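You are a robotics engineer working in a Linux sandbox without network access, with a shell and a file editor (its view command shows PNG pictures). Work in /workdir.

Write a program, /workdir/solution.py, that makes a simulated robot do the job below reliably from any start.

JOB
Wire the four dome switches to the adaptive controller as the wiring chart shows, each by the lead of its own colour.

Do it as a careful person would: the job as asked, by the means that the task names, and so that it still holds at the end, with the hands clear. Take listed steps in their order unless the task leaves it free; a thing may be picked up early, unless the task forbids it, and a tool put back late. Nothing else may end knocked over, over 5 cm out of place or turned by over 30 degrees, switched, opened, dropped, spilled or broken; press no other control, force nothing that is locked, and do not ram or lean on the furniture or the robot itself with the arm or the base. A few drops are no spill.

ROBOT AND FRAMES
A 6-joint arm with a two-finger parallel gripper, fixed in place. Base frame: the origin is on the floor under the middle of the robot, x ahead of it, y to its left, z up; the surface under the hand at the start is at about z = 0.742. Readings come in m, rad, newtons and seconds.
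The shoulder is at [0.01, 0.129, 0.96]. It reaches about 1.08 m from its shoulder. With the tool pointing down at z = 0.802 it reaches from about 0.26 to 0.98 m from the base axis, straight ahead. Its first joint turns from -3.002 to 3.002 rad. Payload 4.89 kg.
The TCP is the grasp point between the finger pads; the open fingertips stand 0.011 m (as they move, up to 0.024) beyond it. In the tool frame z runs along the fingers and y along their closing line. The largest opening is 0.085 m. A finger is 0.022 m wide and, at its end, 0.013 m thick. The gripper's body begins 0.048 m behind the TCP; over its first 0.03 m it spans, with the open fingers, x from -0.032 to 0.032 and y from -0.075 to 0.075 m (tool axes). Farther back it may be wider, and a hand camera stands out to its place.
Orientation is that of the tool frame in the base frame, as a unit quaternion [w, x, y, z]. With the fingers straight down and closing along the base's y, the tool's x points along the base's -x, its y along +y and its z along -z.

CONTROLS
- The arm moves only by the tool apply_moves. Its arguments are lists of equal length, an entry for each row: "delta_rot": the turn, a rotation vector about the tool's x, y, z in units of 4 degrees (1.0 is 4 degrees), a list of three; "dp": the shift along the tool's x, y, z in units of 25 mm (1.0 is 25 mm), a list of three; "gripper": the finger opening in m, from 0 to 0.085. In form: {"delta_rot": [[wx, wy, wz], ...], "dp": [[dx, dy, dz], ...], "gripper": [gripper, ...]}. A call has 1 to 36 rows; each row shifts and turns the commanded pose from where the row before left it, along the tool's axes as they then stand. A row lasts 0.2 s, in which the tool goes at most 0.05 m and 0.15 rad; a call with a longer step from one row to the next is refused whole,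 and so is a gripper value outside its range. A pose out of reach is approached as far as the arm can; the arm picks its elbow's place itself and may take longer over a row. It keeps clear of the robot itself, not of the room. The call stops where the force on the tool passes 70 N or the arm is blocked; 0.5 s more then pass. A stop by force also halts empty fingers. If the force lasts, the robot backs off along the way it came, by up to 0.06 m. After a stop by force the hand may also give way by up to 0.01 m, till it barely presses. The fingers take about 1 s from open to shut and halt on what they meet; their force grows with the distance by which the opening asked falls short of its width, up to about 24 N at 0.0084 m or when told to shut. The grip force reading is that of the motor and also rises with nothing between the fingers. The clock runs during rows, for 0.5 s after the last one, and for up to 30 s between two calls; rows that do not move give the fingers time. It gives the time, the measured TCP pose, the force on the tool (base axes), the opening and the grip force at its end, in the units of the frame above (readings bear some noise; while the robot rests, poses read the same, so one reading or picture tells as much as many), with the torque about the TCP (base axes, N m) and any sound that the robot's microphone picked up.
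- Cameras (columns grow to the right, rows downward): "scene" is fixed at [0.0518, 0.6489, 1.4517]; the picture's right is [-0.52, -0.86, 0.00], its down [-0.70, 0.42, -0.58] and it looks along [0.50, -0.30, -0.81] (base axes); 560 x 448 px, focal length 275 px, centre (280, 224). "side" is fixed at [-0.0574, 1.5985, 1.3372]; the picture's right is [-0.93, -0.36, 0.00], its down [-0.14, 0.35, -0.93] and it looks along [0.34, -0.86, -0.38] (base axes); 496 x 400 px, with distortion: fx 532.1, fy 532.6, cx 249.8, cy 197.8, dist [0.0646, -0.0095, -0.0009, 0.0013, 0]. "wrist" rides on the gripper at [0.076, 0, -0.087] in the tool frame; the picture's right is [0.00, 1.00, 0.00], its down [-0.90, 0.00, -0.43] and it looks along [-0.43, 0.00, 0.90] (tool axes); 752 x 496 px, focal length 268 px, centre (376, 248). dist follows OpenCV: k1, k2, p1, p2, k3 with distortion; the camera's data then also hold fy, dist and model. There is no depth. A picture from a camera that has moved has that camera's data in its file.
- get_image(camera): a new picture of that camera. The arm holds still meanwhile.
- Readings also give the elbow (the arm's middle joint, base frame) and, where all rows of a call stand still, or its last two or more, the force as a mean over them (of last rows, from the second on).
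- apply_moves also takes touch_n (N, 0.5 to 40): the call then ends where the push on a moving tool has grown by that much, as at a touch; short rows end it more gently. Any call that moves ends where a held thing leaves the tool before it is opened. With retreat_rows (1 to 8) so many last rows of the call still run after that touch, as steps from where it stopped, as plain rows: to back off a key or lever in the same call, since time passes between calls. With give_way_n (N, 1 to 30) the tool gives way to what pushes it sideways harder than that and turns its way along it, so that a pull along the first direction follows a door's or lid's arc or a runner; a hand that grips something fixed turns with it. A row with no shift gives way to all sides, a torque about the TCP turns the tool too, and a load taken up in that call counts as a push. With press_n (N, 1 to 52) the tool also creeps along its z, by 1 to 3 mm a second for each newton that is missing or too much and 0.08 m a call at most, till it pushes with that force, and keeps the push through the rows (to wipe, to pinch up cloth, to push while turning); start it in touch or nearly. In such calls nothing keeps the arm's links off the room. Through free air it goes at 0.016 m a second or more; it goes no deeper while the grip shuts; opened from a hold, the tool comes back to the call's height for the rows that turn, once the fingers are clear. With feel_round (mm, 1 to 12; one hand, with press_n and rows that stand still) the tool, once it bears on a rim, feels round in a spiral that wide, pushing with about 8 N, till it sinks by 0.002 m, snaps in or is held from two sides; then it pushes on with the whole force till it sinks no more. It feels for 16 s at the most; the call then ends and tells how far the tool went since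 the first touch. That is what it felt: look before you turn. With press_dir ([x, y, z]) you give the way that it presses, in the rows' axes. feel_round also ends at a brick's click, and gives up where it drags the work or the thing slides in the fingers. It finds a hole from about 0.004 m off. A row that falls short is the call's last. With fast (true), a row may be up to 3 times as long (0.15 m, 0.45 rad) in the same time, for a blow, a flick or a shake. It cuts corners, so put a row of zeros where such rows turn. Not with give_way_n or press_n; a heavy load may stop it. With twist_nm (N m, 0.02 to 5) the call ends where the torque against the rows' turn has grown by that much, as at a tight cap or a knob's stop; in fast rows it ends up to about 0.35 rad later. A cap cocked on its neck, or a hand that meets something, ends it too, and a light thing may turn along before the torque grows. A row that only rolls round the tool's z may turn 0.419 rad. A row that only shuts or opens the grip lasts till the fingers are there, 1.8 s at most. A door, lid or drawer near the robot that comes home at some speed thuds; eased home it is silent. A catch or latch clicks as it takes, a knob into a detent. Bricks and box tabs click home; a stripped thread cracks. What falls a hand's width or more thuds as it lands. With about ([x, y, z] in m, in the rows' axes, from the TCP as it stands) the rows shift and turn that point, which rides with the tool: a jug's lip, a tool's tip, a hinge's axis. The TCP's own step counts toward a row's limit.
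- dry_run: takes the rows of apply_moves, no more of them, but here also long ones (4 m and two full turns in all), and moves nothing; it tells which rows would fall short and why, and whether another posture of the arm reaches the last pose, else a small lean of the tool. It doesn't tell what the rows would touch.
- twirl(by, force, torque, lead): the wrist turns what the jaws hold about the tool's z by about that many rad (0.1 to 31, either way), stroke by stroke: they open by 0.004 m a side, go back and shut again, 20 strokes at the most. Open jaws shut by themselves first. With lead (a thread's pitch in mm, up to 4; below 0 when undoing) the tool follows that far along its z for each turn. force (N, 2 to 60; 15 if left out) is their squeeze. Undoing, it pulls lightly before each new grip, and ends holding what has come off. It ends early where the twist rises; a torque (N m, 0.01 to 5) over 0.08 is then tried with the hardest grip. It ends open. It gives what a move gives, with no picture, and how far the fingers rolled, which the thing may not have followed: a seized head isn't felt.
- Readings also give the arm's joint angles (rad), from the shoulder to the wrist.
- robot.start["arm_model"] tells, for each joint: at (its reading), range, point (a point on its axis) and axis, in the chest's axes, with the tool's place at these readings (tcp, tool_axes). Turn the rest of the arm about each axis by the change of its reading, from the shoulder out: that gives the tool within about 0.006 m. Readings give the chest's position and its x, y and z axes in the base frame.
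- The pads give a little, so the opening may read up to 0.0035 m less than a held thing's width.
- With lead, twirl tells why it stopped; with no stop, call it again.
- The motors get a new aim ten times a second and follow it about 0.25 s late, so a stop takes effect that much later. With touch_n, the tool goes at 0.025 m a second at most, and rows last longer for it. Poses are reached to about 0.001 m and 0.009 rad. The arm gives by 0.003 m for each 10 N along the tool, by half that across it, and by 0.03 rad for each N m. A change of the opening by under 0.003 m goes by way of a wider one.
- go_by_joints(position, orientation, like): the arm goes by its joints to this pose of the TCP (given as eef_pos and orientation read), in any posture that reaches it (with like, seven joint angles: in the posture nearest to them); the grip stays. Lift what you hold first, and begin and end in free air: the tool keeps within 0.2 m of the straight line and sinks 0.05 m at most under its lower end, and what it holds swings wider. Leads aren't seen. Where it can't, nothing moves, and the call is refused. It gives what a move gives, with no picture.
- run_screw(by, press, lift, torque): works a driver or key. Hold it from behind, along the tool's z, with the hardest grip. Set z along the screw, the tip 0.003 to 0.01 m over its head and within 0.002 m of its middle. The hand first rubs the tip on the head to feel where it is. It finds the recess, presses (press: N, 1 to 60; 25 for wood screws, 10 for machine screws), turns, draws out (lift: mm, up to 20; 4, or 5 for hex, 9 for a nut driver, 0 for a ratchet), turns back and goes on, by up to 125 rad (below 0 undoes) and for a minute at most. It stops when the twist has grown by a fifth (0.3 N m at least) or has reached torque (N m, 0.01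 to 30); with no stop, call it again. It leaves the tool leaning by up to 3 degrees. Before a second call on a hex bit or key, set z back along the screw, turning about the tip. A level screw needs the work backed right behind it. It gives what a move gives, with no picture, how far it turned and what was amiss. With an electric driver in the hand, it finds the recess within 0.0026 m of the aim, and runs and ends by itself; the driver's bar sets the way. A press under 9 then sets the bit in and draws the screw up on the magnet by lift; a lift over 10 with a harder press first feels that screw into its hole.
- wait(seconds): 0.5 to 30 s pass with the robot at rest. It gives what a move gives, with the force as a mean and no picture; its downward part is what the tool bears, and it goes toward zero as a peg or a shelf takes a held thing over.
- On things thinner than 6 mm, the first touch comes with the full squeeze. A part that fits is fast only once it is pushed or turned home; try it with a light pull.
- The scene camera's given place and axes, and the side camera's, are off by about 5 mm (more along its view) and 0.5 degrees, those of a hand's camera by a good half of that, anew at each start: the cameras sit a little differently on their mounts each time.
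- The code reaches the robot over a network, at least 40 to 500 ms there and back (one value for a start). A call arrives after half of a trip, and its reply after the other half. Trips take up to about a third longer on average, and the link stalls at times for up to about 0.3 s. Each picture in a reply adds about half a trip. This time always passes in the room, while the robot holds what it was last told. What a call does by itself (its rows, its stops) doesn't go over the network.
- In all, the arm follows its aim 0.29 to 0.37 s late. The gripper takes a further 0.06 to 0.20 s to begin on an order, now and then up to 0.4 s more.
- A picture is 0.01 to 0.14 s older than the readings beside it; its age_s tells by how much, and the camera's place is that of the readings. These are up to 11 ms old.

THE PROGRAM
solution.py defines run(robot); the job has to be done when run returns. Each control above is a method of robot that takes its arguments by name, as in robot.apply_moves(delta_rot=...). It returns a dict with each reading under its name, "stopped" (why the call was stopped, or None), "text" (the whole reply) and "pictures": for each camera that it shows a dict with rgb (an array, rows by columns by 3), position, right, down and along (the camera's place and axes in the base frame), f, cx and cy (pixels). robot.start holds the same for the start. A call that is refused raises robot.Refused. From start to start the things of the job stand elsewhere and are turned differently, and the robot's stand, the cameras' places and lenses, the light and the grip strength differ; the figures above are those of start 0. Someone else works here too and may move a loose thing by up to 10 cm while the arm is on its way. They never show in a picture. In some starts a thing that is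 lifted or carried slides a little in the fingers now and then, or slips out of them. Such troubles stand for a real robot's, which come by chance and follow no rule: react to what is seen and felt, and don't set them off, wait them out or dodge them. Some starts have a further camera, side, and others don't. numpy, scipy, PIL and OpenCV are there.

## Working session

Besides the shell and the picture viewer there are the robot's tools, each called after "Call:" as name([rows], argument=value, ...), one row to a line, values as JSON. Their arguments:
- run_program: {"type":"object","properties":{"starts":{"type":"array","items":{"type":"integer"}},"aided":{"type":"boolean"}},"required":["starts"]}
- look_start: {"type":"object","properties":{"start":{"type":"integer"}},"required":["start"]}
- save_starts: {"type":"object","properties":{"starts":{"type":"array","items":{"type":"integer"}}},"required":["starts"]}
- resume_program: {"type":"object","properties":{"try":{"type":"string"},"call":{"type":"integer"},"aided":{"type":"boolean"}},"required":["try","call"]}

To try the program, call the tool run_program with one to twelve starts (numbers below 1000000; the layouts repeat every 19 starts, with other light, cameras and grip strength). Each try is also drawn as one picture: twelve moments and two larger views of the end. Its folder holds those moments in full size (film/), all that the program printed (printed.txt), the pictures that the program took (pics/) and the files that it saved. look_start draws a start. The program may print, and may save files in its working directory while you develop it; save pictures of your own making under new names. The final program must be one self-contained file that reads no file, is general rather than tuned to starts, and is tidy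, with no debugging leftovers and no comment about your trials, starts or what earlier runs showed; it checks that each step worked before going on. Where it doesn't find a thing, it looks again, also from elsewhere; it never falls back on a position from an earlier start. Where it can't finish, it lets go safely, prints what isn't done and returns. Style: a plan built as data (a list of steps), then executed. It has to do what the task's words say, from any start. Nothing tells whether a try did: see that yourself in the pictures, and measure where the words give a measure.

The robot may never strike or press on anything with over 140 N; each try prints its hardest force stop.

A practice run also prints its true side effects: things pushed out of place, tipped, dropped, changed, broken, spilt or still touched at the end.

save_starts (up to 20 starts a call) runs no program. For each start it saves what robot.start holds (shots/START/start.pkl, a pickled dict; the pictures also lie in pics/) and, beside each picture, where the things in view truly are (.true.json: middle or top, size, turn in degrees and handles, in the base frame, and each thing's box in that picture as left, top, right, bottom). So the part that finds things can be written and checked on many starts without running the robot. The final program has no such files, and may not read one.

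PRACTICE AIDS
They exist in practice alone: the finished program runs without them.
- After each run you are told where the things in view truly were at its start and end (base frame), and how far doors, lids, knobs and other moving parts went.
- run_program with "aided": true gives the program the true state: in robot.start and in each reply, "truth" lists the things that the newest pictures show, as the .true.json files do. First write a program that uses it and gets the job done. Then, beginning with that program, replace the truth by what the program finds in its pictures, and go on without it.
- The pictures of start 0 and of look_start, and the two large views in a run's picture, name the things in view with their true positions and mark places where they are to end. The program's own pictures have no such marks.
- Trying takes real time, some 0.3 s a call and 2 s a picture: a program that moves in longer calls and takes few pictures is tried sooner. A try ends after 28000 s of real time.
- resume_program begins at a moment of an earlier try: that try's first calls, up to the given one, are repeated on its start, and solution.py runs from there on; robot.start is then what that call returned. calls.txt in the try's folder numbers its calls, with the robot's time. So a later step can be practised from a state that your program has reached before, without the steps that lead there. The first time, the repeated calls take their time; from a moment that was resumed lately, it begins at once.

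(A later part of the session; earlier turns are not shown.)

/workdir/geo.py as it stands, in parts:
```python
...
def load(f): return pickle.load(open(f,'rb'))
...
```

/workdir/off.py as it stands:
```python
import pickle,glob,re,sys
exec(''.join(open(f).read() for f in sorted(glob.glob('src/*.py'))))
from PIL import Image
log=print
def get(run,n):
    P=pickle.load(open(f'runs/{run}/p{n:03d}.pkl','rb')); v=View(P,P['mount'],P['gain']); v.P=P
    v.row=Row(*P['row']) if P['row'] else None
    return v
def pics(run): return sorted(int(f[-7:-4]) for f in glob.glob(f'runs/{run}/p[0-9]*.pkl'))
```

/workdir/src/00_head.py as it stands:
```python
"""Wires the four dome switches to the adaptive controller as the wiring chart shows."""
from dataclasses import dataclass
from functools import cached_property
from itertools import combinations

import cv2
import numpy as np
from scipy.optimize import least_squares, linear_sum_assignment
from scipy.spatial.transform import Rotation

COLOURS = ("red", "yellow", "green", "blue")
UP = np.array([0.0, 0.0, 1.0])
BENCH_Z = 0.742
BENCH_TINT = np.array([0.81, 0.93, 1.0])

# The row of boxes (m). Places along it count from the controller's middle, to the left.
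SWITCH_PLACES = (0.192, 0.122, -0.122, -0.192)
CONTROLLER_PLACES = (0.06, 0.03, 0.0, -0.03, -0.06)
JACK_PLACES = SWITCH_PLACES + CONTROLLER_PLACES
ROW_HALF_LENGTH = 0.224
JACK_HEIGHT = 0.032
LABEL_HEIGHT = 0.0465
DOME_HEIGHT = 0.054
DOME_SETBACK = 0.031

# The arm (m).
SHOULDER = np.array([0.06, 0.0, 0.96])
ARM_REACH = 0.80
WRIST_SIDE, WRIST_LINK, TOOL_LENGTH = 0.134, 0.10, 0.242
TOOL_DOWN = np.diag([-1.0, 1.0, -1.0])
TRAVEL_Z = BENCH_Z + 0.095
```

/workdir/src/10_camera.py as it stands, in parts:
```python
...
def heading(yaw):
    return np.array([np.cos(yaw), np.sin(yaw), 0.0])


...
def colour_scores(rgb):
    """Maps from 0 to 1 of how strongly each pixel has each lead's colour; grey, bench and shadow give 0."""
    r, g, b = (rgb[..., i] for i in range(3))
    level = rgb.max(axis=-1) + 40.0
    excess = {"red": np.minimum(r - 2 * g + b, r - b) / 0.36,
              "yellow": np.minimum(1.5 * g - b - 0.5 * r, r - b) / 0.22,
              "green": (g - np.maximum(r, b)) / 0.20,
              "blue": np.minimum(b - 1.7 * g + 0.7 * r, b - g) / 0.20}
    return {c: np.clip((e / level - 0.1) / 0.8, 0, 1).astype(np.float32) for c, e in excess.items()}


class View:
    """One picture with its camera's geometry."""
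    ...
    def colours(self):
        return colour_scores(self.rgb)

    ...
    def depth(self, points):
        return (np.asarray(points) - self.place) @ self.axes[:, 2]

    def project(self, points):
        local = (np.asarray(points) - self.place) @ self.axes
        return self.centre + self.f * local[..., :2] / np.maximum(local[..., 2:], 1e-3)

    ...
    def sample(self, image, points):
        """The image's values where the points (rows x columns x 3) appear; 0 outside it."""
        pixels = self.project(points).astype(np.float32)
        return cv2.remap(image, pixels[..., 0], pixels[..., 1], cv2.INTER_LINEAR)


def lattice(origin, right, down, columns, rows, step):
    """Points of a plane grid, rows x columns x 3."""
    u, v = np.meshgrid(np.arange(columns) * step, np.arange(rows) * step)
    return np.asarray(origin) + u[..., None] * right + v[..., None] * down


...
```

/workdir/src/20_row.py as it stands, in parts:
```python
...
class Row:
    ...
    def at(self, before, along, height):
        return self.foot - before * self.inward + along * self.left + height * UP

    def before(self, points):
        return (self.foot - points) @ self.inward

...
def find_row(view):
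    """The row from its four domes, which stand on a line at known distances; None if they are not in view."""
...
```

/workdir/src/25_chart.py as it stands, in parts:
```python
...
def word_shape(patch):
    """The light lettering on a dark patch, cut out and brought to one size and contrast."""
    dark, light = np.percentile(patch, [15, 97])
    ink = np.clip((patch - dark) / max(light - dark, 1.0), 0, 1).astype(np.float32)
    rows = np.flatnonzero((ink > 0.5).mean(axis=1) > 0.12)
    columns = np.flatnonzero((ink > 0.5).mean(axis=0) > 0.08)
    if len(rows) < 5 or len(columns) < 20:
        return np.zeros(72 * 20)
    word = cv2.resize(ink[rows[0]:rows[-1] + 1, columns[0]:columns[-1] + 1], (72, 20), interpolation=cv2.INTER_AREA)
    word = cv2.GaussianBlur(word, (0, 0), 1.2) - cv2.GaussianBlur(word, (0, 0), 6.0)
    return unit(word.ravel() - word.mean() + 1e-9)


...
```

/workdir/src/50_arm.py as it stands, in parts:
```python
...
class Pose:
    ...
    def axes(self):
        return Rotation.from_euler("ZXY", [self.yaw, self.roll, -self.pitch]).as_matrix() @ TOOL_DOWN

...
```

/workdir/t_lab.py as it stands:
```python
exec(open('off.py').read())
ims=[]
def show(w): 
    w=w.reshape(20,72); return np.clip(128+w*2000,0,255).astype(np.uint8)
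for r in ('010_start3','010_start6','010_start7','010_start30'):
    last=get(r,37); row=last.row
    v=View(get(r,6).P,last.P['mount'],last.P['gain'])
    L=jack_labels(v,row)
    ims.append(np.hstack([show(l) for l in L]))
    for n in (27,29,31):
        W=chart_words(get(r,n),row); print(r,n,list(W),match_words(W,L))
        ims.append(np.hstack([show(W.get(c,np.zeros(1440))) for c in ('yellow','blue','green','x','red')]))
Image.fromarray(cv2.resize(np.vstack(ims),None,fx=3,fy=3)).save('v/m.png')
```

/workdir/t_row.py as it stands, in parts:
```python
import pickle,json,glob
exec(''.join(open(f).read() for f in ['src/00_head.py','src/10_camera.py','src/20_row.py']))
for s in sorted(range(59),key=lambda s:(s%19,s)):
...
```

View /workdir/v/m.png

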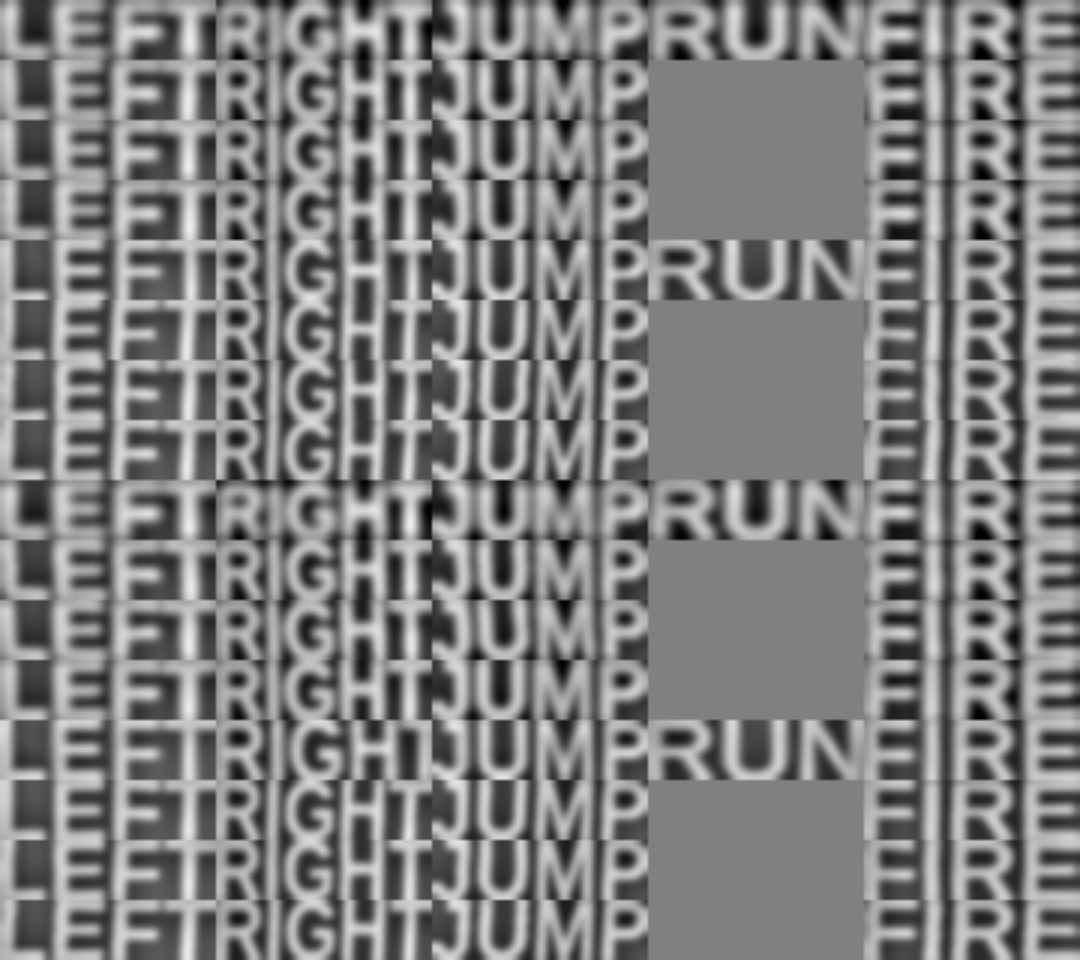

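```bash
cd /workdir && python3 - <<'E'
s=open('src/25_chart.py').read()
s=s.replace("""    columns = np.flatnonzero((ink > 0.5).mean(axis=0) > 0.08)
""","""    columns = np.flatnonzero((ink[rows] > 0.45).any(axis=0))
""")
open('src/25_chart.py','w').write(s)
E
python3 t_lab.py | grep chart; python3 - <<'E'
import json,glob,numpy as np,pickle
import os
os.chdir('/workdir')
exec(open('off.py').read())
for s in range(19):
    S=pickle.load(open(f'shots/{s}/start.pkl','rb'))
    row=find_row(View(S['pictures']['scene']))
    fx=0.474+0.05*round((row.foot[0]-0.474)/0.05); fy=0.475+0.05*round((row.foot[1]-0.475)/0.05)
    T={}
    for f in glob.glob(f'shots/{s}/pics/*scene*.true.json'):
        J=json.load(open(f)); J=J if isinstance(J,list) else J.get('things',J)
        for t in J:
            if 'plug' in t['name']: T.setdefault(t['name'].split()[0],[]).append((round(1000*(fx-t['centre'][0])),round(1000*(t['centre'][1]-fy)),round(1000*(t['centre'][2]-.748))))
    print(s,round(fx,3),round(fy,3),' '.join(f"{c[0]}:"+"".join(f"({b},{a}{'^%d'%z if z else ''})" for b,a,z in sorted(T[c],key=lambda x:-x[1])) for c in COLOURS if c in T))
E
```

```text
chart [4 0 2 1] [0.95 0.96 0.94 0.89] [0.13 0.15 0.01 0.21]
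chart [4 0 2 1] [0.95 0.96 0.93 0.92] [0.13 0.15 0.   0.2 ]
chart [4 0 2 1] [0.96 0.96 0.93 0.91] [0.11 0.23 0.01 0.22]
chart [4 0 2 1] [0.95 0.92 0.96 0.94] [ 0.14  0.15 -0.    0.28]
chart [4 0 2 1] [0.99 0.97 0.94 0.97] [ 0.16  0.18 -0.    0.26]
chart [4 0 2 1] [0.95 0.96 0.97 0.93] [ 0.15  0.19 -0.01  0.29]
chart [4 0 2 1] [0.93 0.96 0.94 0.89] [ 0.09  0.19 -0.    0.21]
chart [4 0 2 1] [0.97 0.95 0.92 0.88] [ 0.11  0.18 -0.01  0.21]
chart [4 0 2 1] [0.96 0.95 0.9  0.85] [0.12 0.14 0.   0.25]
chart [4 0 2 1] [0.97 0.98 0.97 0.93] [ 0.18  0.16 -0.03  0.26]
chart [4 0 2 1] [0.98 0.97 0.97 0.95] [ 0.18  0.15 -0.01  0.25]
chart [4 0 2 1] [0.97 0.95 0.97 0.96] [ 0.19  0.12 -0.02  0.25]
0 0.474 0.525 r:(213,261)(162,-123) y:(62,178)(45,-210) g:(125,261)(63,-122) b:(151,195)(158,-192)
1 0.574 0.625 r:(171,105)(95,-273) y:(51,293)(40,-95) g:(216,143)(215,-245) b:(117,168)(180,-215)
2 0.524 0.475 r:(173,269)(183,-115) y:(58,187)(47,-200) g:(113,301)(217,-71) b:(115,137)(196,-243)
3 0.574 0.625 r:(159,200)(160,-188) y:(85,112)(76,-276) g:(230,186)(221,-202) b:(34,219)(114,-161)
4 0.524 0.525 r:(242,174)(191,-211) y:(68,170)(111,-215) g:(190,291)(210,-96) b:(125,125)(142,-263)
5 0.574 0.575 r:(74,269)(163,-109) y:(142,202)(93,-182) g:(215,270)(224,-118) b:(48,125)(56,-262)
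6 0.524 0.575 r:(98,274)(101,-114) y:(30,107)(113,-272) g:(212,127)(195,-260) b:(34,230)(26,-157)
7 0.624 0.575 r:(126,271)(51,-109) y:(95,181)(107,-205) g:(241,122)(227,-266) b:(67,109)(107,-277)
8 0.524 0.575 r:(40,100^1)(116,-274) y:(29,245)(93,-131) g:(216,219)(207,-169) b:(141,229)(123,-158)
9 0.474 0.625 r:(144,277)(42,-97) y:(103,188)(73,-197) g:(185,262)(220,-124) b:(72,113)(66,-275)
10 0.524 0.575 r:(68,123)(50,-265) y:(64,281)(99,-106) g:(221,259)(194,-128) b:(121,269)(143,-118)
11 0.474 0.575 r:(166,244)(238,-137) y:(51,121)(55,-267) g:(210,158)(235,-227) b:(83,277)(33,-107)
12 0.524 0.625 r:(119,269)(147,-118) y:(74,195)(43,-185^2) g:(185,276)(213,-111) b:(51,113)(50,-266)
13 0.474 0.625 r:(158,149)(216,-234) y:(64,273)(96,-114) g:(207,272)(225,-116) b:(164,292)(130,-95)
14 0.624 0.575 r:(172,219)(184,-162) y:(67,111)(96,-276) g:(118,288)(236,-82) b:(38,187)(46,-201)
15 0.474 0.525 r:(184,115)(194,-272) y:(49,139)(37,-238) g:(229,272)(235,-116) b:(104,294)(50,-81)
16 0.574 0.625 r:(228,248)(198,-139) y:(76,175)(72,-213) g:(241,163)(233,-225) b:(138,164)(125,-224)
17 0.524 0.575 r:(181,120)(107,-259) y:(85,152)(162,-227) g:(121,289)(192,-93) b:(70,263)(33,-123)
18 0.474 0.575 r:(172,110)(134,-276) y:(41,192)(103,-187) g:(240,195)(201,-191) b:(137,111)(55,-268)
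```

```bash
cd /workdir && cat > src/30_plugs.py <<'E'


# ---------------------------------------------------------------- plugs and cables

@dataclass
class Plug:
    """The middle of a plug's body, the heading of its pin, and the angle by which the pin points upward."""
    colour: str
    middle: np.ndarray
    yaw: float
    pitch: float = 0.0
    score: float = 0.0

    @property
    def axis(self):
        return np.cos(self.pitch) * heading(self.yaw) + np.sin(self.pitch) * UP

    @property
    def tip(self):
        return self.middle + PIN_TIP * self.axis

    def rings(self, *sections):
        """Points on the circles (place along the axis, radius) that bound a part of the plug."""
        side, angles = heading(self.yaw + np.pi / 2), np.linspace(0, 2 * np.pi, 16, endpoint=False)[:, None]
        circle = np.cos(angles) * side + np.sin(angles) * np.cross(self.axis, side)
        return np.vstack([self.middle + place * self.axis + radius * circle for place, radius in sections])


def find_tapes(view, row):
    """The stretches along the row that yellow tape covers; it runs across the whole bench."""
    points = lattice(row.at(0.04, -0.4, 0.0), row.left, -row.inward, 800, 220, 0.001)
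    taped = np.percentile(view.sample(view.colours["yellow"], points), 35, axis=0) > 0.3
    return np.flatnonzero(np.diff(taped, prepend=False, append=False)).reshape(-1, 2) * 0.001 - 0.4005


def lead_masks(view, row, tapes):
    """For each colour, where the picture shows it apart from the tape, and where it could be told at all."""
    columns, rows = np.meshgrid(np.arange(view.rgb.shape[1]), np.arange(view.rgb.shape[0]))
    rays = np.dstack([(np.dstack([columns, rows]) - view.centre) / view.f, np.ones(rows.shape)]) @ view.axes.T
    along = row.along(view.place + rays * (row.foot[2] - view.place[2]) / np.minimum(rays[..., 2:], -1e-3))
    taped = np.zeros(rows.shape, bool)
    for first, last in tapes:
        taped |= (along > first - 0.0015) & (along < last + 0.0015)
    shown = dict(view.colours, yellow=np.where(taped, 0, view.colours["yellow"]))
    known = {}
    for colour in COLOURS:
        hidden = sum(shown[other] for other in COLOURS if other != colour) > 0.3
        hidden = cv2.dilate(hidden.astype(np.uint8), np.ones((3, 3), np.uint8)) > 0
        known[colour] = np.float32(~(hidden | (taped & (colour == "yellow"))) | (shown[colour] > 0.6))
    return shown, known


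class BenchMap:
    """A picture laid flat at the height of lying plugs, a cell to the millimetre, within a rectangle before the row."""

    def __init__(self, view, row, before, along):
        self.view, self.row = view, row
        self.corner = row.at(before[0], along[0], PLUG_RADIUS)
        points = lattice(self.corner, row.left, -row.inward, round(np.ptp(along) / 0.001), round(np.ptp(before) / 0.001), 0.001)
        self.shown = {colour: view.sample(view.shown[colour], points) for colour in COLOURS}
        self.known = {colour: view.sample(view.known[colour], points) for colour in COLOURS}

    def plugs(self, colour):
        """The places that look like a plug: a body of this colour, clear at its sides and front, with a neck behind."""
        down, right = np.mgrid[-24:25, -24:25]
        known = self.known[colour]
        shown, scores = np.clip(1.3 * self.shown[colour], 0, 1) * known, []
        yaws = np.linspace(-np.pi, np.pi, 36, endpoint=False)
        for yaw in yaws[:18]:
            ahead = right * np.sin(yaw) - down * np.cos(yaw)
            aside = np.abs(right * np.cos(yaw) + down * np.sin(yaw))
            parts = [(np.abs(ahead) < 12.5) & (aside < 5.5), (np.abs(ahead) < 13) & (aside > 9) & (aside < 13)]
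            for way in (ahead, -ahead):
                parts += [(way > 15.5) & (way < 22) & (aside < 6), (way > 15) & (way < 22) & (aside < 2)]
            body, sides, front, pin, back, neck = (
                cv2.filter2D(shown, -1, kernel) / np.maximum(cv2.filter2D(known, -1, kernel), 0.35)
                for kernel in (np.float32(part / part.sum()) for part in parts))
            scores.append([0.85 * body - 0.7 * sides - 0.5 * front + 0.15 * neck, 0.85 * body - 0.7 * sides - 0.5 * back + 0.15 * pin])
        scores = np.concatenate(np.swapaxes(scores, 0, 1))
        best, found = scores.max(axis=0), []
        while best.max() > 0.55 and len(found) < 6:
            v, u = np.unravel_index(best.argmax(), best.shape)
            middle = self.corner + 0.001 * (u * self.row.left - v * self.row.inward)
            found.append(Plug(colour, middle, self.row.yaw + yaws[scores[:, v, u].argmax()], score=float(best[v, u])))
            cv2.circle(best, (int(u), int(v)), 13, 0, cv2.FILLED)
        return found


def outside(view, pixels, points):
    """How far each pixel lies outside the outline of a convex body with these corner points."""
    corners = view.project(points)
    corners = corners[cv2.convexHull(np.float32(corners), returnPoints=False)[:, 0]]
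    normals = (np.roll(corners, -1, axis=0) - corners) @ [[0, -1], [1, 0]]
    normals /= np.linalg.norm(normals, axis=1, keepdims=True) + 1e-12
    return (pixels @ normals.T - (corners * normals).sum(axis=1)).max(axis=1)


def fit_plug(views, guess, doubts):
    """The plug whose outline best matches the views. Doubts gives a plug's departures from what else is known of it."""
    def unpack(x):
        return Plug(guess.colour, guess.middle + 0.001 * x[:3], guess.yaw + 0.05 * x[3], guess.pitch + 0.05 * x[4])

    def distance(plug, view, pixels, width):
        body = plug.rings((-BODY_HALF, PLUG_RADIUS + 0.001 * width), (BODY_HALF, PLUG_RADIUS + 0.001 * width))
        return np.minimum(outside(view, pixels, body), outside(view, pixels, plug.rings(*NECK)))

    def window(plug, view):
        scale = view.f / view.depth(plug.middle)
        cells = np.int32(view.project(plug.middle)) + np.argwhere(np.ones((round(0.06 * scale),) * 2)) - round(0.03 * scale)
        cells = cells[((cells >= 0) & (cells < view.rgb.shape[1::-1])).all(axis=1)]
        cable = outside(view, cells, plug.rings((-0.023, 0.005), (-0.05, 0.01))) < 0
        cells = cells[(distance(plug, view, cells, 0.5) < 0.004 * scale) & ~cable]
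        cells = cells[view.known[plug.colour][cells[:, 1], cells[:, 0]] > 0]
        seen = view.shown[plug.colour][cells[:, 1], cells[:, 0]]
        return cells, np.clip(seen / max(np.percentile(np.append(seen, 0.0), 70), 0.4), 0, 1)

    def misfit(x, windows):
        plug = unpack(x)
        parts = [(0.5 - 0.5 * np.tanh((distance(plug, view, cells, width) - x[5]) / 1.2) - seen) / 0.4
                 for view, (cells, seen), width in zip(views, windows, x[6:])]
        return np.concatenate(parts + [[x[5] / 0.4], (x[6:] - 0.5) / 0.7, doubts(plug)])

    x = np.r_[np.zeros(6), np.full(len(views), 0.5)]
    for _ in range(3):
        windows = [window(unpack(x), view) for view in views]
        result = least_squares(misfit, x, args=(windows,), loss="soft_l1", max_nfev=12, xtol=1e-3)
        x = result.x
    plug, count = unpack(x), sum(len(cells) for cells, _ in windows)
    plug.score = 1.0 - 2.5 * np.mean(np.abs(result.fun[:count]) > 1.25) if min(len(cells) for cells, _ in windows) > 150 else 0.0
    plug.extra = x[5:]
    return plug
E
python3 - <<'E'
s=open('/workdir/src/00_head.py').read()
s=s.replace("""# The arm (m).""","""# A plug (m). Places along it count from the middle of its body, toward the pin.
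PLUG_RADIUS, BODY_HALF, PIN_TIP = 0.006, 0.013, 0.027
NECK = ((-0.013, 0.004), (-0.023, 0.003))

# The arm (m).""")
open('/workdir/src/00_head.py','w').write(s)
E
cat > t_pl.py <<'E'
exec(open('off.py').read())
import time
for r in ('010_start3','010_start6','010_start7','010_start30'):
    tapes=find_tapes(get(r,33),get(r,33).row); print(r,np.round(tapes,3).tolist())
    for n in (33,35,37):
        v=get(r,n); t0=time.time(); v.shown,v.known=lead_masks(v,v.row,tapes)
        M=BenchMap(v,v.row,(0.0,0.30),(-0.37,0.37)); out=[]
        for c in COLOURS:
            T=[np.array(t['centre']) for t in v.P['truth'] if t['name']==c+' plug']
            for p in M.plugs(c):
                e=min([np.linalg.norm(p.middle+0.002*p.axis-t) for t in T]+[1])
                out.append(f"{c[0]}{p.score:.2f}/{e*1000:.0f}" + (f"@({v.row.before(p.middle)*1000:.0f},{v.row.along(p.middle)*1000:.0f})" if e>0.004 else ''))
        print('  ',n,' '.join(out),round(time.time()-t0,1))
E
python3 t_pl.py
```

```text
010_start3 [[-0.266, -0.254], [0.254, 0.264]]
   33 r1.00/2 r0.99/2 r0.78/16@(157,-175) r0.77/16@(156,186) r0.61/30@(157,-161) r0.60/15@(159,-201) y0.99/9@(76,-270) y0.87/9@(75,-283) y0.77/3 y0.75/22@(73,-257) y0.70/20@(86,-261) y0.70/18@(81,96) g1.00/2 g1.00/3 g0.81/15@(226,173) g0.81/16@(219,-189) g0.66/29@(218,-176) g0.64/251@(13,313) b0.99/3 b0.99/3 b0.96/209@(234,-335) b0.81/116@(77,108) b0.80/15@(112,-149) b0.80/15@(37,206) 51.4
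   35 r1.00/2 r1.00/3 r0.78/15@(156,187) r0.75/18@(157,-173) r0.61/13@(160,-199) r0.61/15@(159,213) y0.96/14@(78,-265) y0.91/3 y0.88/18@(80,97) y0.82/4 y0.72/20@(65,-263) y0.61/30@(79,84) g1.00/1 g1.00/4 g0.82/14@(226,174) g0.78/18@(218,-187) g0.74/266@(22,352) g0.66/27@(225,161) b1.00/1 b0.99/5@(32,221) b0.98/226@(238,-349) b0.95/211@(236,-336) b0.82/122@(77,102) b0.81/14@(37,207) 49.8
   37 r1.00/3 r0.99/2 r0.78/14@(161,-176) r0.73/16@(159,185) r0.64/28@(157,-163) r0.62/16@(158,-202) y0.99/7@(75,-272) y0.95/20@(78,-259) y0.95/2 y0.89/11@(74,-285) y0.87/18@(80,96) y0.65/16@(75,120) g1.00/2 g1.00/3 g0.80/16@(218,-189) g0.79/16@(226,172) g0.65/252@(13,314) g0.64/30@(218,-175) b0.99/4 b0.99/2 b0.87/115@(77,110) b0.82/14@(112,-150) b0.79/16@(37,205) b0.79/131@(78,97) 43.4
010_start6 [[-0.268, -0.254], [0.254, 0.264]]
   33 r1.00/2 r1.00/2 r0.78/15@(102,-101) r0.78/15@(100,261) r0.60/15@(99,287) r0.60/15@(100,-127) y1.00/0 y0.95/9@(113,-265) y0.93/18@(35,92) y0.82/9@(114,-279) y0.77/35@(35,75) y0.65/18@(100,-262) g1.00/0 g0.99/5@(196,-263) g0.79/13@(194,-249) g0.77/17@(209,112) g0.66/269@(15,312) g0.63/26@(198,-236) b1.00/3 b1.00/2 b0.96/276@(236,-338) b0.82/14@(27,-145) b0.79/15@(35,217) b0.75/140@(38,92) 48.4
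   35 r1.00/0 r1.00/4 r0.80/13@(100,263) r0.75/17@(102,-99) r0.63/26@(101,250) r0.62/13@(100,-125) y1.00/2 y0.96/10@(114,-264) y0.96/16@(35,94) y0.76/38@(36,72) y0.74/7@(113,-277) y0.64/15@(101,-265) g1.00/2 g0.98/3 g0.82/15@(209,114) g0.78/14@(194,-248) g0.66/266@(15,308) g0.62/15@(213,140) b1.00/2 b1.00/4 b0.99/289@(239,-350) b0.95/277@(238,-337) b0.82/14@(35,218) b0.78/15@(28,-144) 48.8
   37 r1.00/4@(100,-116) r1.00/0 r0.81/13@(102,-103) r0.75/17@(100,259) r0.66/26@(98,-90) r0.62/13@(97,285) y1.00/1 y0.99/13@(114,-283) y0.96/15@(113,-259) y0.88/19@(35,91) y0.80/35@(35,75) y0.69/19@(100,-260) g1.00/1 g0.76/18@(209,111) g0.70/14@(196,-244) g0.67/270@(15,314) g0.64/292@(5,336) g0.61/12@(212,137) b0.99/6@(25,-161) b0.97/1 b0.86/11@(27,-148) b0.75/16@(35,216) b0.73/140@(38,92) b0.66/24@(24,-135) 46.8
010_start7 [[-0.266, -0.253], [0.254, 0.266]]
   33 r0.99/1 r0.99/4 r0.87/16@(52,-95) r0.76/14@(125,259) r0.67/29@(55,-82) r0.61/14@(50,-121) y1.00/2 y0.98/1 y0.98/22@(109,-185) y0.89/15@(109,-218) y0.81/63@(109,-140) y0.75/16@(97,167) g1.00/1 g0.99/4 g0.80/14@(226,-254) g0.79/16@(238,108) g0.67/296@(13,314) g0.66/27@(225,-241) b0.99/0 b0.99/4@(107,-279) b0.96/140@(235,-335) b0.84/143@(110,-136) b0.84/95@(109,-180) b0.80/13@(108,-266) 40.0
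   35 r1.00/0 r0.99/6@(126,275) r0.81/12@(126,261) r0.79/17@(53,-94) r0.61/25@(125,248) r0.59/184@(76,71) y1.00/1 y0.99/4 y0.97/16@(109,-191) y0.90/29@(110,-178) y0.87/62@(109,-141) y0.83/14@(109,-217) g1.00/3 g0.99/2 g0.81/14@(238,110) g0.78/16@(229,-252) g0.76/316@(22,352) g0.67/294@(13,311) b0.99/3 b0.99/3 b0.98/152@(239,-349) b0.95/141@(237,-335) b0.81/141@(110,-138) b0.80/99@(108,-176) 42.2
   37 r1.00/3 r0.99/1 r0.92/15@(55,-97) r0.82/28@(56,-84) r0.74/17@(125,256) r0.71/185@(79,76) y1.00/4@(106,-207) y0.99/0 y0.98/22@(109,-185) y0.85/123@(103,-80) y0.83/63@(108,-140) y0.82/17@(107,-220) g1.00/0 g0.83/13@(226,-251) g0.76/17@(238,107) g0.67/26@(227,-238) g0.67/297@(13,316) g0.62/318@(7,336) b1.00/5@(107,-280) b0.99/0 b0.85/12@(108,-267) b0.84/142@(110,-137) b0.84/94@(109,-181) b0.78/188@(102,-74) 37.3
010_start30 [[-0.266, -0.253], [0.254, 0.266]]
   33 r1.00/1 r0.99/3 r0.81/15@(167,230) r0.80/16@(234,-124) r0.62/30@(231,-111) r0.60/14@(240,-150) y0.99/2 y0.96/16@(53,106) y0.91/10@(58,-261) y0.73/38@(52,84) y0.70/14@(45,-260) y0.69/8@(55,-274) g1.00/3 g0.99/2 g0.79/16@(235,-214) g0.78/15@(213,145) g0.66/248@(14,312) g0.64/15@(237,-241) b1.00/4 b1.00/1 b0.96/303@(235,-336) b0.82/178@(56,102) b0.77/13@(84,265) b0.76/16@(36,-94) 45.3
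   35 r1.00/1 r0.99/5@(166,246) r0.90/13@(166,232) r0.78/18@(236,-122) r0.69/26@(168,219) r0.64/12@(238,-148) y0.99/5@(51,123) y0.99/0 y0.96/16@(53,106) y0.73/39@(52,83) y0.72/23@(55,-243) y0.59/18@(50,136) g1.00/5@(210,160) g1.00/1 g0.80/12@(209,147) g0.77/18@(235,-212) g0.71/268@(20,346) g0.67/25@(213,134) b1.00/1 b1.00/7@(83,281) b0.99/319@(239,-349) b0.95/305@(237,-336) b0.87/10@(84,268) b0.83/179@(57,101) 52.3
   37 r1.00/4 r1.00/0 r0.81/15@(234,-125) r0.76/17@(167,228) r0.63/13@(165,254) r0.61/28@(232,-112) y1.00/1 y0.96/5@(56,-265) y0.94/16@(53,106) y0.81/12@(54,-278) y0.77/36@(52,86) y0.71/15@(45,-258) g1.00/2 g0.98/5@(234,-221) g0.78/18@(233,-208) g0.76/16@(213,143) g0.66/250@(14,314) g0.61/271@(5,337) b1.00/3 b1.00/3 b0.86/176@(57,104) b0.79/14@(36,-96) b0.76/14@(84,264) b0.67/27@(34,-83) 49.6
```

```bash
cd /workdir && cat > t_pl2.py <<'E'
exec(open('off.py').read())
import time
ims=[]
for r in ('010_start6','010_start7'):
    tapes=find_tapes(get(r,33),get(r,33).row)
    v=get(r,33); t0=time.time(); v.shown,v.known=lead_masks(v,v.row,tapes); print(time.time()-t0)
    M=BenchMap(v,v.row,(0.0,0.15),(-0.37,0.33)); print(time.time()-t0)
    pts=lattice(M.corner,v.row.left,-v.row.inward,700,150,0.001)
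    ims.append(np.clip(v.sample(v.rgb,pts),0,255).astype(np.uint8))
    C=dict(red=(255,0,0),yellow=(255,255,0),green=(0,255,0),blue=(0,80,255))
    ims.append(np.clip(sum(M.shown[c][...,None]*np.array(C[c]) for c in COLOURS),0,255).astype(np.uint8))
k=np.float32(np.random.rand(49,49)>0.8); a=np.float32(np.random.rand(300,740))
for th in (cv2.getNumThreads(),1):
    cv2.setNumThreads(th); t0=time.time(); [cv2.filter2D(a,-1,k) for _ in range(10)]; print(th,(time.time()-t0)/10)
Image.fromarray(cv2.resize(np.vstack(ims),None,fx=2,fy=2)).save('v/m.png')
E
python3 t_pl2.py; uptime
```

```text
1.4437625408172607
1.4782636165618896
1.5042707920074463
1.546598196029663
2 0.04564995765686035
1 0.05135254859924317
 11:33:50 up 57 min,  0 users,  load average: 0.80, 0.85, 0.59
```

View /workdir/v/m.png

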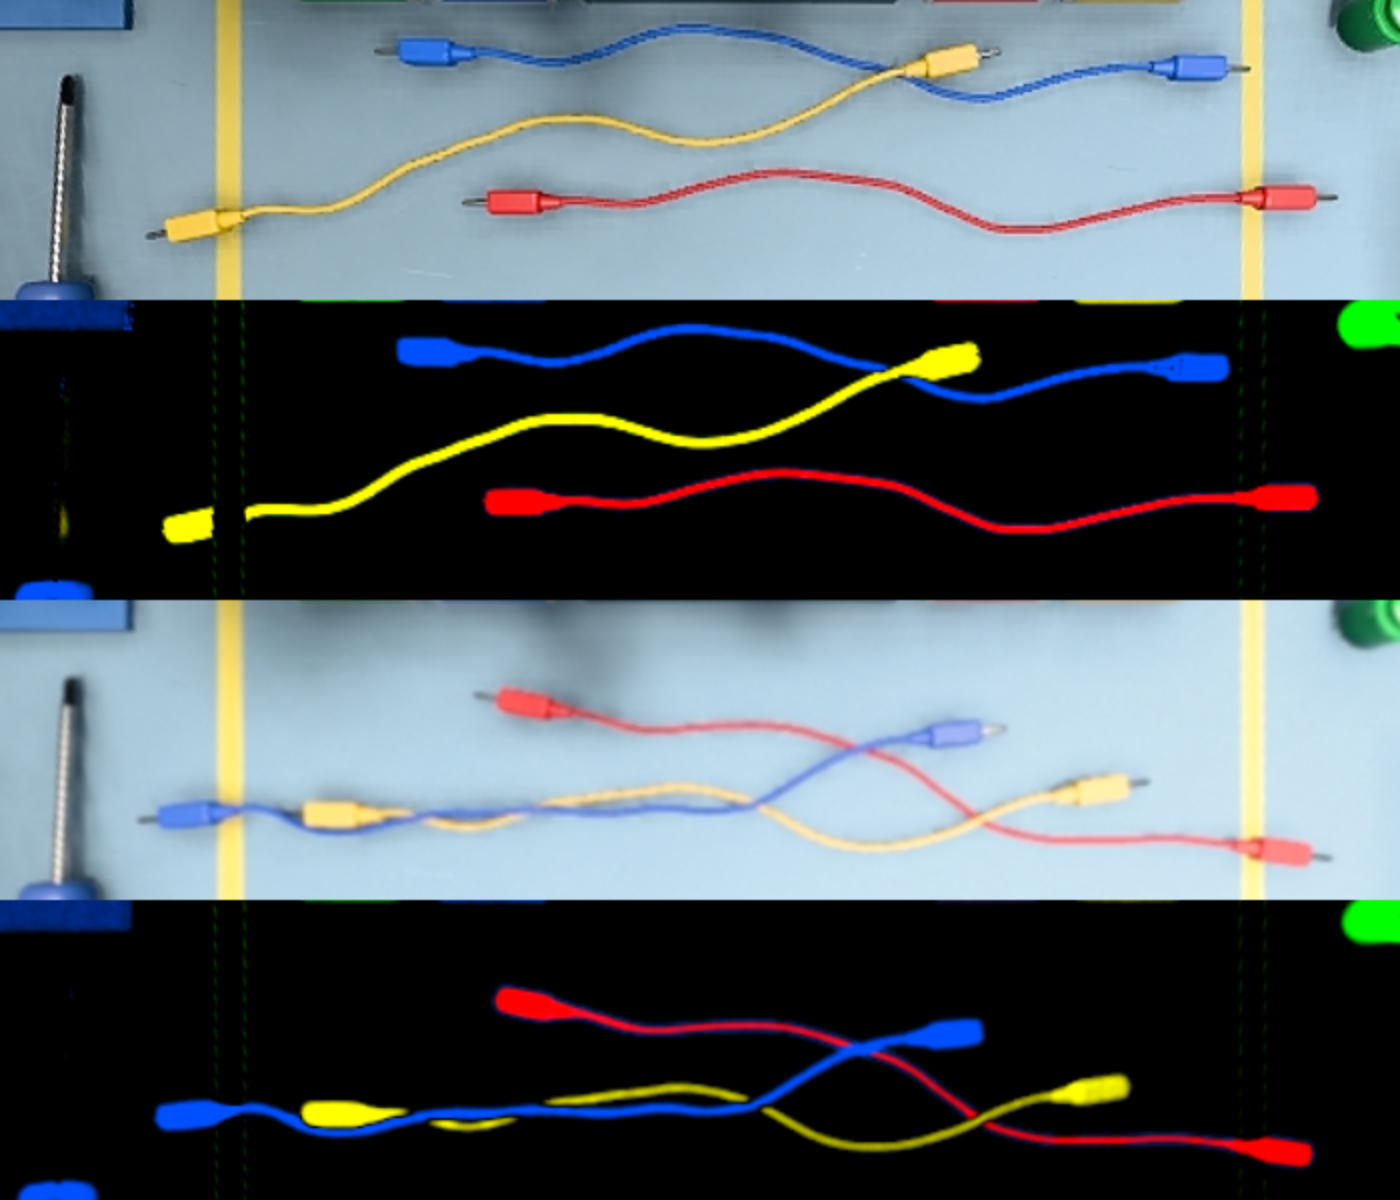

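```bash
cd /workdir && python3 - <<'E'
s=open('src/30_plugs.py').read()
a=s.index('def lead_masks'); b=s.index('def outside')
s=s[:a]+'''def lead_masks(view, row, tapes):
    """For each colour, where the picture shows it apart from the tape, and where tape or another lead may hide it."""
    taped = np.zeros(view.rgb.shape[:2], np.uint8)
    for first, last in tapes:
        for before in np.arange(-0.1, 0.3, 0.05):
            piece = [row.at(before + b, a, 0.0) for b, a in ((0, first), (0, last), (0.05, last), (0.05, first))]
            if view.depth(piece).min() > 0.03:
                cv2.fillConvexPoly(taped, np.int32(np.round(view.project(piece))), 1)
    taped = cv2.dilate(taped, np.ones((3, 3), np.uint8))
    shown = dict(view.colours, yellow=view.colours["yellow"] * (1 - taped))
    hidden = {}
    for colour in COLOURS:
        others = np.uint8(sum(shown[other] for other in COLOURS if other != colour) > 0.5)
        others = cv2.dilate(others, np.ones((3, 3), np.uint8)) | taped * (colour == "yellow")
        hidden[colour] = np.float32(others * (shown[colour] < 0.6))
    return shown, hidden


def spots(ahead, aside):
    """Every pairing of the given places ahead and aside."""
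    return np.array([(a, b) for a in ahead for b in aside], float)


class BenchMap:
    """A picture laid flat at the height of lying plugs, a cell to the millimetre, within a rectangle before the row."""

    def __init__(self, view, row, before, along):
        self.view, self.row = view, row
        self.corner = row.at(before[0], along[0], PLUG_RADIUS)
        points = lattice(self.corner, row.left, -row.inward, round(np.ptp(along) / 0.001), round(np.ptp(before) / 0.001), 0.001)
        self.shown = {colour: view.sample(view.shown[colour], points) for colour in COLOURS}
        self.hidden = {colour: view.sample(view.hidden[colour], points) for colour in COLOURS}

    def probe(self, image, cells, yaw, offsets):
        """The image's values at the offsets (mm ahead and to the left) from each cell."""
        sin, cos = np.sin(yaw - self.row.yaw), np.cos(yaw - self.row.yaw)
        places = np.float32(cells[:, None] + offsets @ [[sin, -cos], [cos, sin]])
        return cv2.remap(image, places, None, cv2.INTER_LINEAR)

    def plugs(self, colour):
        """The places that look like a plug: a body of this colour, clear at its sides and front, with a cable behind."""
        shown, hidden = np.clip(1.4 * self.shown[colour], 0, 1), self.hidden[colour]
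        maybe, surely = np.maximum(shown, 0.55 * hidden), np.maximum(shown, 0.1 * hidden)
        thick = (cv2.GaussianBlur(maybe, (0, 0), 3.0) > 0.62) & (cv2.GaussianBlur(shown, (0, 0), 5.0) > 0.2)
        cells = np.argwhere(thick)[:, ::-1]
        cells = cells[cells.sum(axis=1) % 2 == 0][:30000]
        if not len(cells):
            return []
        body, yaws, scores = range(-12, 13, 3), np.linspace(-np.pi, np.pi, 48, endpoint=False), []
        for yaw in yaws:
            left, right = (self.probe(maybe, cells, yaw, spots(body, (4.5 * side, 6 * side))).mean(axis=1) for side in (1, -1))
            sides, front, waist = (self.probe(surely, cells, yaw, spots(*part)).mean(axis=1) for part in (
                (body, (-12, -9, 9, 12)), ((15, 17, 20), (-5, -2, 2, 5)), ((-16, -19, -22), (-7, 7))))
            neck = self.probe(maybe, cells, yaw, spots((-15, -18, -21), (-1, 1))).mean(axis=1)
            tail = self.probe(np.maximum(shown, hidden), cells, yaw, spots((-36,), range(-12, 13, 2))).max(axis=1)
            scores.append(np.minimum(left, right) - 0.6 * (sides + front) - 0.3 * (waist + 2 - neck - tail))
        best, found = np.max(scores, axis=0), []
        while best.max() > 0.3:
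            k = best.argmax()
            middle = self.corner + 0.001 * (cells[k, 0] * self.row.left - cells[k, 1] * self.row.inward)
            found.append(Plug(colour, middle, yaws[np.argmax(scores, axis=0)[k]], score=float(best[k])))
            best[np.linalg.norm(cells - cells[k], axis=1) < 16] = 0
        return found


'''+s[b:]
s=s.replace("cells[view.known[plug.colour][cells[:, 1], cells[:, 0]] > 0]","cells[view.hidden[plug.colour][cells[:, 1], cells[:, 0]] == 0]")
open('src/30_plugs.py','w').write(s)
s=open('src/10_camera.py').read()
s=s.replace("""    r, g, b = (rgb[..., i] for i in range(3))
    level = rgb.max(axis=-1) + 40.0""","""    r, g, b = cv2.split(rgb)
    level = np.maximum(np.maximum(r, g), b) + 40.0""")
open('src/10_camera.py','w').write(s)
E
sed -i 's/v.shown,v.known/v.shown,v.hidden/' t_pl.py; python3 t_pl.py
```

```text
010_start3 [[-0.266, -0.254], [0.254, 0.264]]
   33 r0.86/2 r0.73/3 y0.70/5@(75,-279) y0.51/3 g0.87/2 g0.87/2 g0.53/274@(6,340) g0.52/255@(8,312) b0.85/3 b0.82/2 b0.57/235@(239,-359) b0.50/208@(234,-334) b0.45/114@(76,110) b0.41/226@(6,-358) b0.40/174@(152,-332) b0.36/133@(76,94) b0.36/191@(6,-320) b0.34/193@(153,-349) 1.0
   35 r0.78/2 r0.74/3 y0.67/3 y0.62/3 y0.35/26@(80,88) g0.95/2 g0.86/4 g0.53/270@(9,339) g0.50/254@(8,310) b0.88/2 b0.75/6@(32,222) b0.44/111@(75,113) b0.44/131@(77,97) b0.39/225@(238,-348) b0.37/176@(150,-334) b0.32/191@(6,-320) 1.1
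   37 r0.86/3 r0.60/3 y0.77/6@(74,-280) y0.70/2 y0.31/28@(80,86) g0.92/2 g0.91/4 g0.44/273@(6,338) g0.44/253@(10,312) b0.85/2 b0.81/4 b0.45/114@(77,111) b0.39/133@(77,95) 0.6
010_start6 [[-0.268, -0.254], [0.254, 0.264]]
   33 r0.78/2 r0.77/2 y0.91/1 y0.72/5@(113,-275) y0.35/45@(37,65) g0.92/1 g0.87/5@(195,-263) g0.55/296@(6,338) g0.47/272@(10,312) b0.87/4@(25,-159) b0.85/2 b0.57/297@(239,-361) b0.43/270@(234,-332) b0.38/138@(40,94) b0.37/202@(6,-356) b0.31/160@(6,-318) 0.7
   35 r0.80/1 r0.78/4 y0.82/1 y0.64/3 y0.38/48@(38,62) g0.93/3 g0.88/3 g0.53/303@(7,349) g0.45/269@(10,308) b0.92/1 b0.81/4 b0.40/289@(239,-349) b0.37/140@(40,92) b0.36/160@(8,-318) 0.6
   37 r0.90/0 r0.83/4@(100,-116) y0.91/1 y0.59/4@(110,-266) y0.34/46@(38,64) g0.93/1 g0.34/296@(6,338) g0.31/267@(14,310) b0.93/1 b0.84/6@(25,-161) b0.39/140@(38,92) 0.5
010_start7 [[-0.266, -0.253], [0.254, 0.266]]
   33 r0.81/2 r0.71/5@(126,274) y0.69/4@(107,-207) y0.66/3 y0.45/17@(108,-190) g0.91/2 g0.84/3 g0.54/321@(6,340) g0.50/298@(10,314) b0.84/1 b0.82/4@(107,-279) b0.57/158@(239,-361) b0.50/139@(234,-334) b0.39/94@(109,-181) b0.34/108@(6,-318) b0.33/129@(6,-356) 0.6
   35 r0.83/2 r0.79/5@(126,274) y0.76/5@(94,184) y0.72/2 y0.41/19@(108,-188) y0.36/62@(109,-141) g0.91/2 g0.89/3 g0.53/317@(9,339) g0.49/298@(8,312) b0.89/2 b0.79/5@(66,112) b0.40/152@(239,-349) b0.34/87@(110,-188) b0.30/190@(103,-79) 0.8
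   37 r0.82/2 r0.73/2 y0.80/1 y0.74/3 y0.42/17@(108,-190) y0.39/64@(109,-139) y0.36/137@(102,-70) g0.91/0 g0.40/296@(10,312) g0.37/321@(6,340) b0.88/1 b0.81/6@(107,-281) b0.35/159@(102,-48) b0.34/94@(109,-181) b0.30/63@(75,49) b0.30/146@(109,-129) b0.30/177@(102,-66) 0.6
010_start30 [[-0.266, -0.253], [0.254, 0.266]]
   33 r0.86/1 r0.84/3 y0.91/3 y0.61/2 g0.93/3 g0.85/1 g0.56/275@(6,340) g0.47/252@(9,313) b0.87/1 b0.87/5@(83,279) b0.62/327@(239,-359) b0.48/300@(234,-332) b0.40/178@(56,102) b0.38/252@(6,-356) b0.37/208@(6,-316) 0.8
   35 r0.94/1 r0.79/5@(166,246) y0.84/5@(51,123) y0.66/0 y0.33/24@(54,98) y0.31/48@(52,74) g0.93/1 g0.90/5@(210,160) g0.49/272@(6,336) g0.45/250@(10,310) b0.93/1 b0.79/7@(83,281) b0.43/319@(239,-349) b0.39/179@(57,101) 0.6
   37 r0.81/3 r0.76/2 y0.94/1 y0.67/5@(55,-271) y0.34/48@(52,74) g0.88/1 g0.39/274@(6,338) g0.37/250@(11,311) g0.34/11@(233,-215) b0.93/3 b0.80/3 b0.41/177@(57,103) 0.6
```

```bash
cd /workdir && cat > t_raw.py <<'E'
exec(open('off.py').read())
def raw(rgb):
    r,g,b=cv2.split(rgb); level=rgb.max(axis=2)+40
    ex={"red": np.minimum(r - 2 * g + b, r - b) / 0.36,"yellow": np.minimum(1.5 * g - b - 0.5 * r, r - b) / 0.22,"green": (g - np.maximum(r, b)) / 0.20,"blue": np.minimum(b - 1.7 * g + 0.7 * r, b - g) / 0.20}
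    return {c:e/level for c,e in ex.items()}
for r in ('010_start3','010_start6','010_start7','010_start30'):
    for n in (33,37):
        v=get(r,n); R=raw(v.rgb); out=[]
        for t in sorted(v.P['truth'],key=lambda t:t['name']):
            if 'plug' in t['name']:
                c=t['name'].split()[0]; pts=lattice(np.array(t['centre'])+[-.003,-.008,0],heading(0),heading(np.pi/2),7,17,0.001)
                x=v.sample(R[c],pts); out.append(f"{c[0]}{np.percentile(x,15):.1f}-{np.percentile(x,85):.1f}")
        print(r,n,' '.join(out))
E
python3 t_raw.py
```

```text
010_start3 33 b1.1-1.2 b1.2-1.3 g1.4-1.5 g2.2-2.3 r0.9-1.0 r1.4-1.5 y0.5-0.5 y1.1-1.3
010_start3 37 b1.2-1.2 b1.1-1.2 g1.1-1.2 g2.1-2.3 r0.8-0.8 r1.3-1.6 y0.6-0.8 y1.2-1.3
010_start6 33 b1.2-1.3 b1.2-1.2 g1.4-1.5 g2.2-2.3 r1.4-1.4 r1.6-1.6 y1.0-1.2 y1.6-1.7
010_start6 37 b0.9-1.2 b1.1-1.2 g1.2-1.4 g0.0-0.0 r1.1-1.2 r1.7-1.8 y1.7-1.9 y1.7-1.9
010_start7 33 b1.0-1.0 b1.2-1.3 g1.3-1.7 g2.2-2.2 r1.1-1.2 r1.5-1.6 y0.8-0.9 y1.2-1.3
010_start7 37 b1.1-1.2 b1.3-1.3 g1.2-1.5 g0.0-0.0 r1.0-1.1 r1.8-1.9 y0.8-0.9 y1.2-1.3
010_start30 33 b1.2-1.2 b1.1-1.2 g1.3-1.8 g2.1-2.2 r1.1-1.3 r1.4-1.5 y0.7-0.8 y1.3-1.4
010_start30 37 b1.1-1.1 b1.0-1.1 g1.1-1.6 g0.0-0.0 r0.9-1.1 r1.5-1.6 y0.9-1.1 y1.3-1.4
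```

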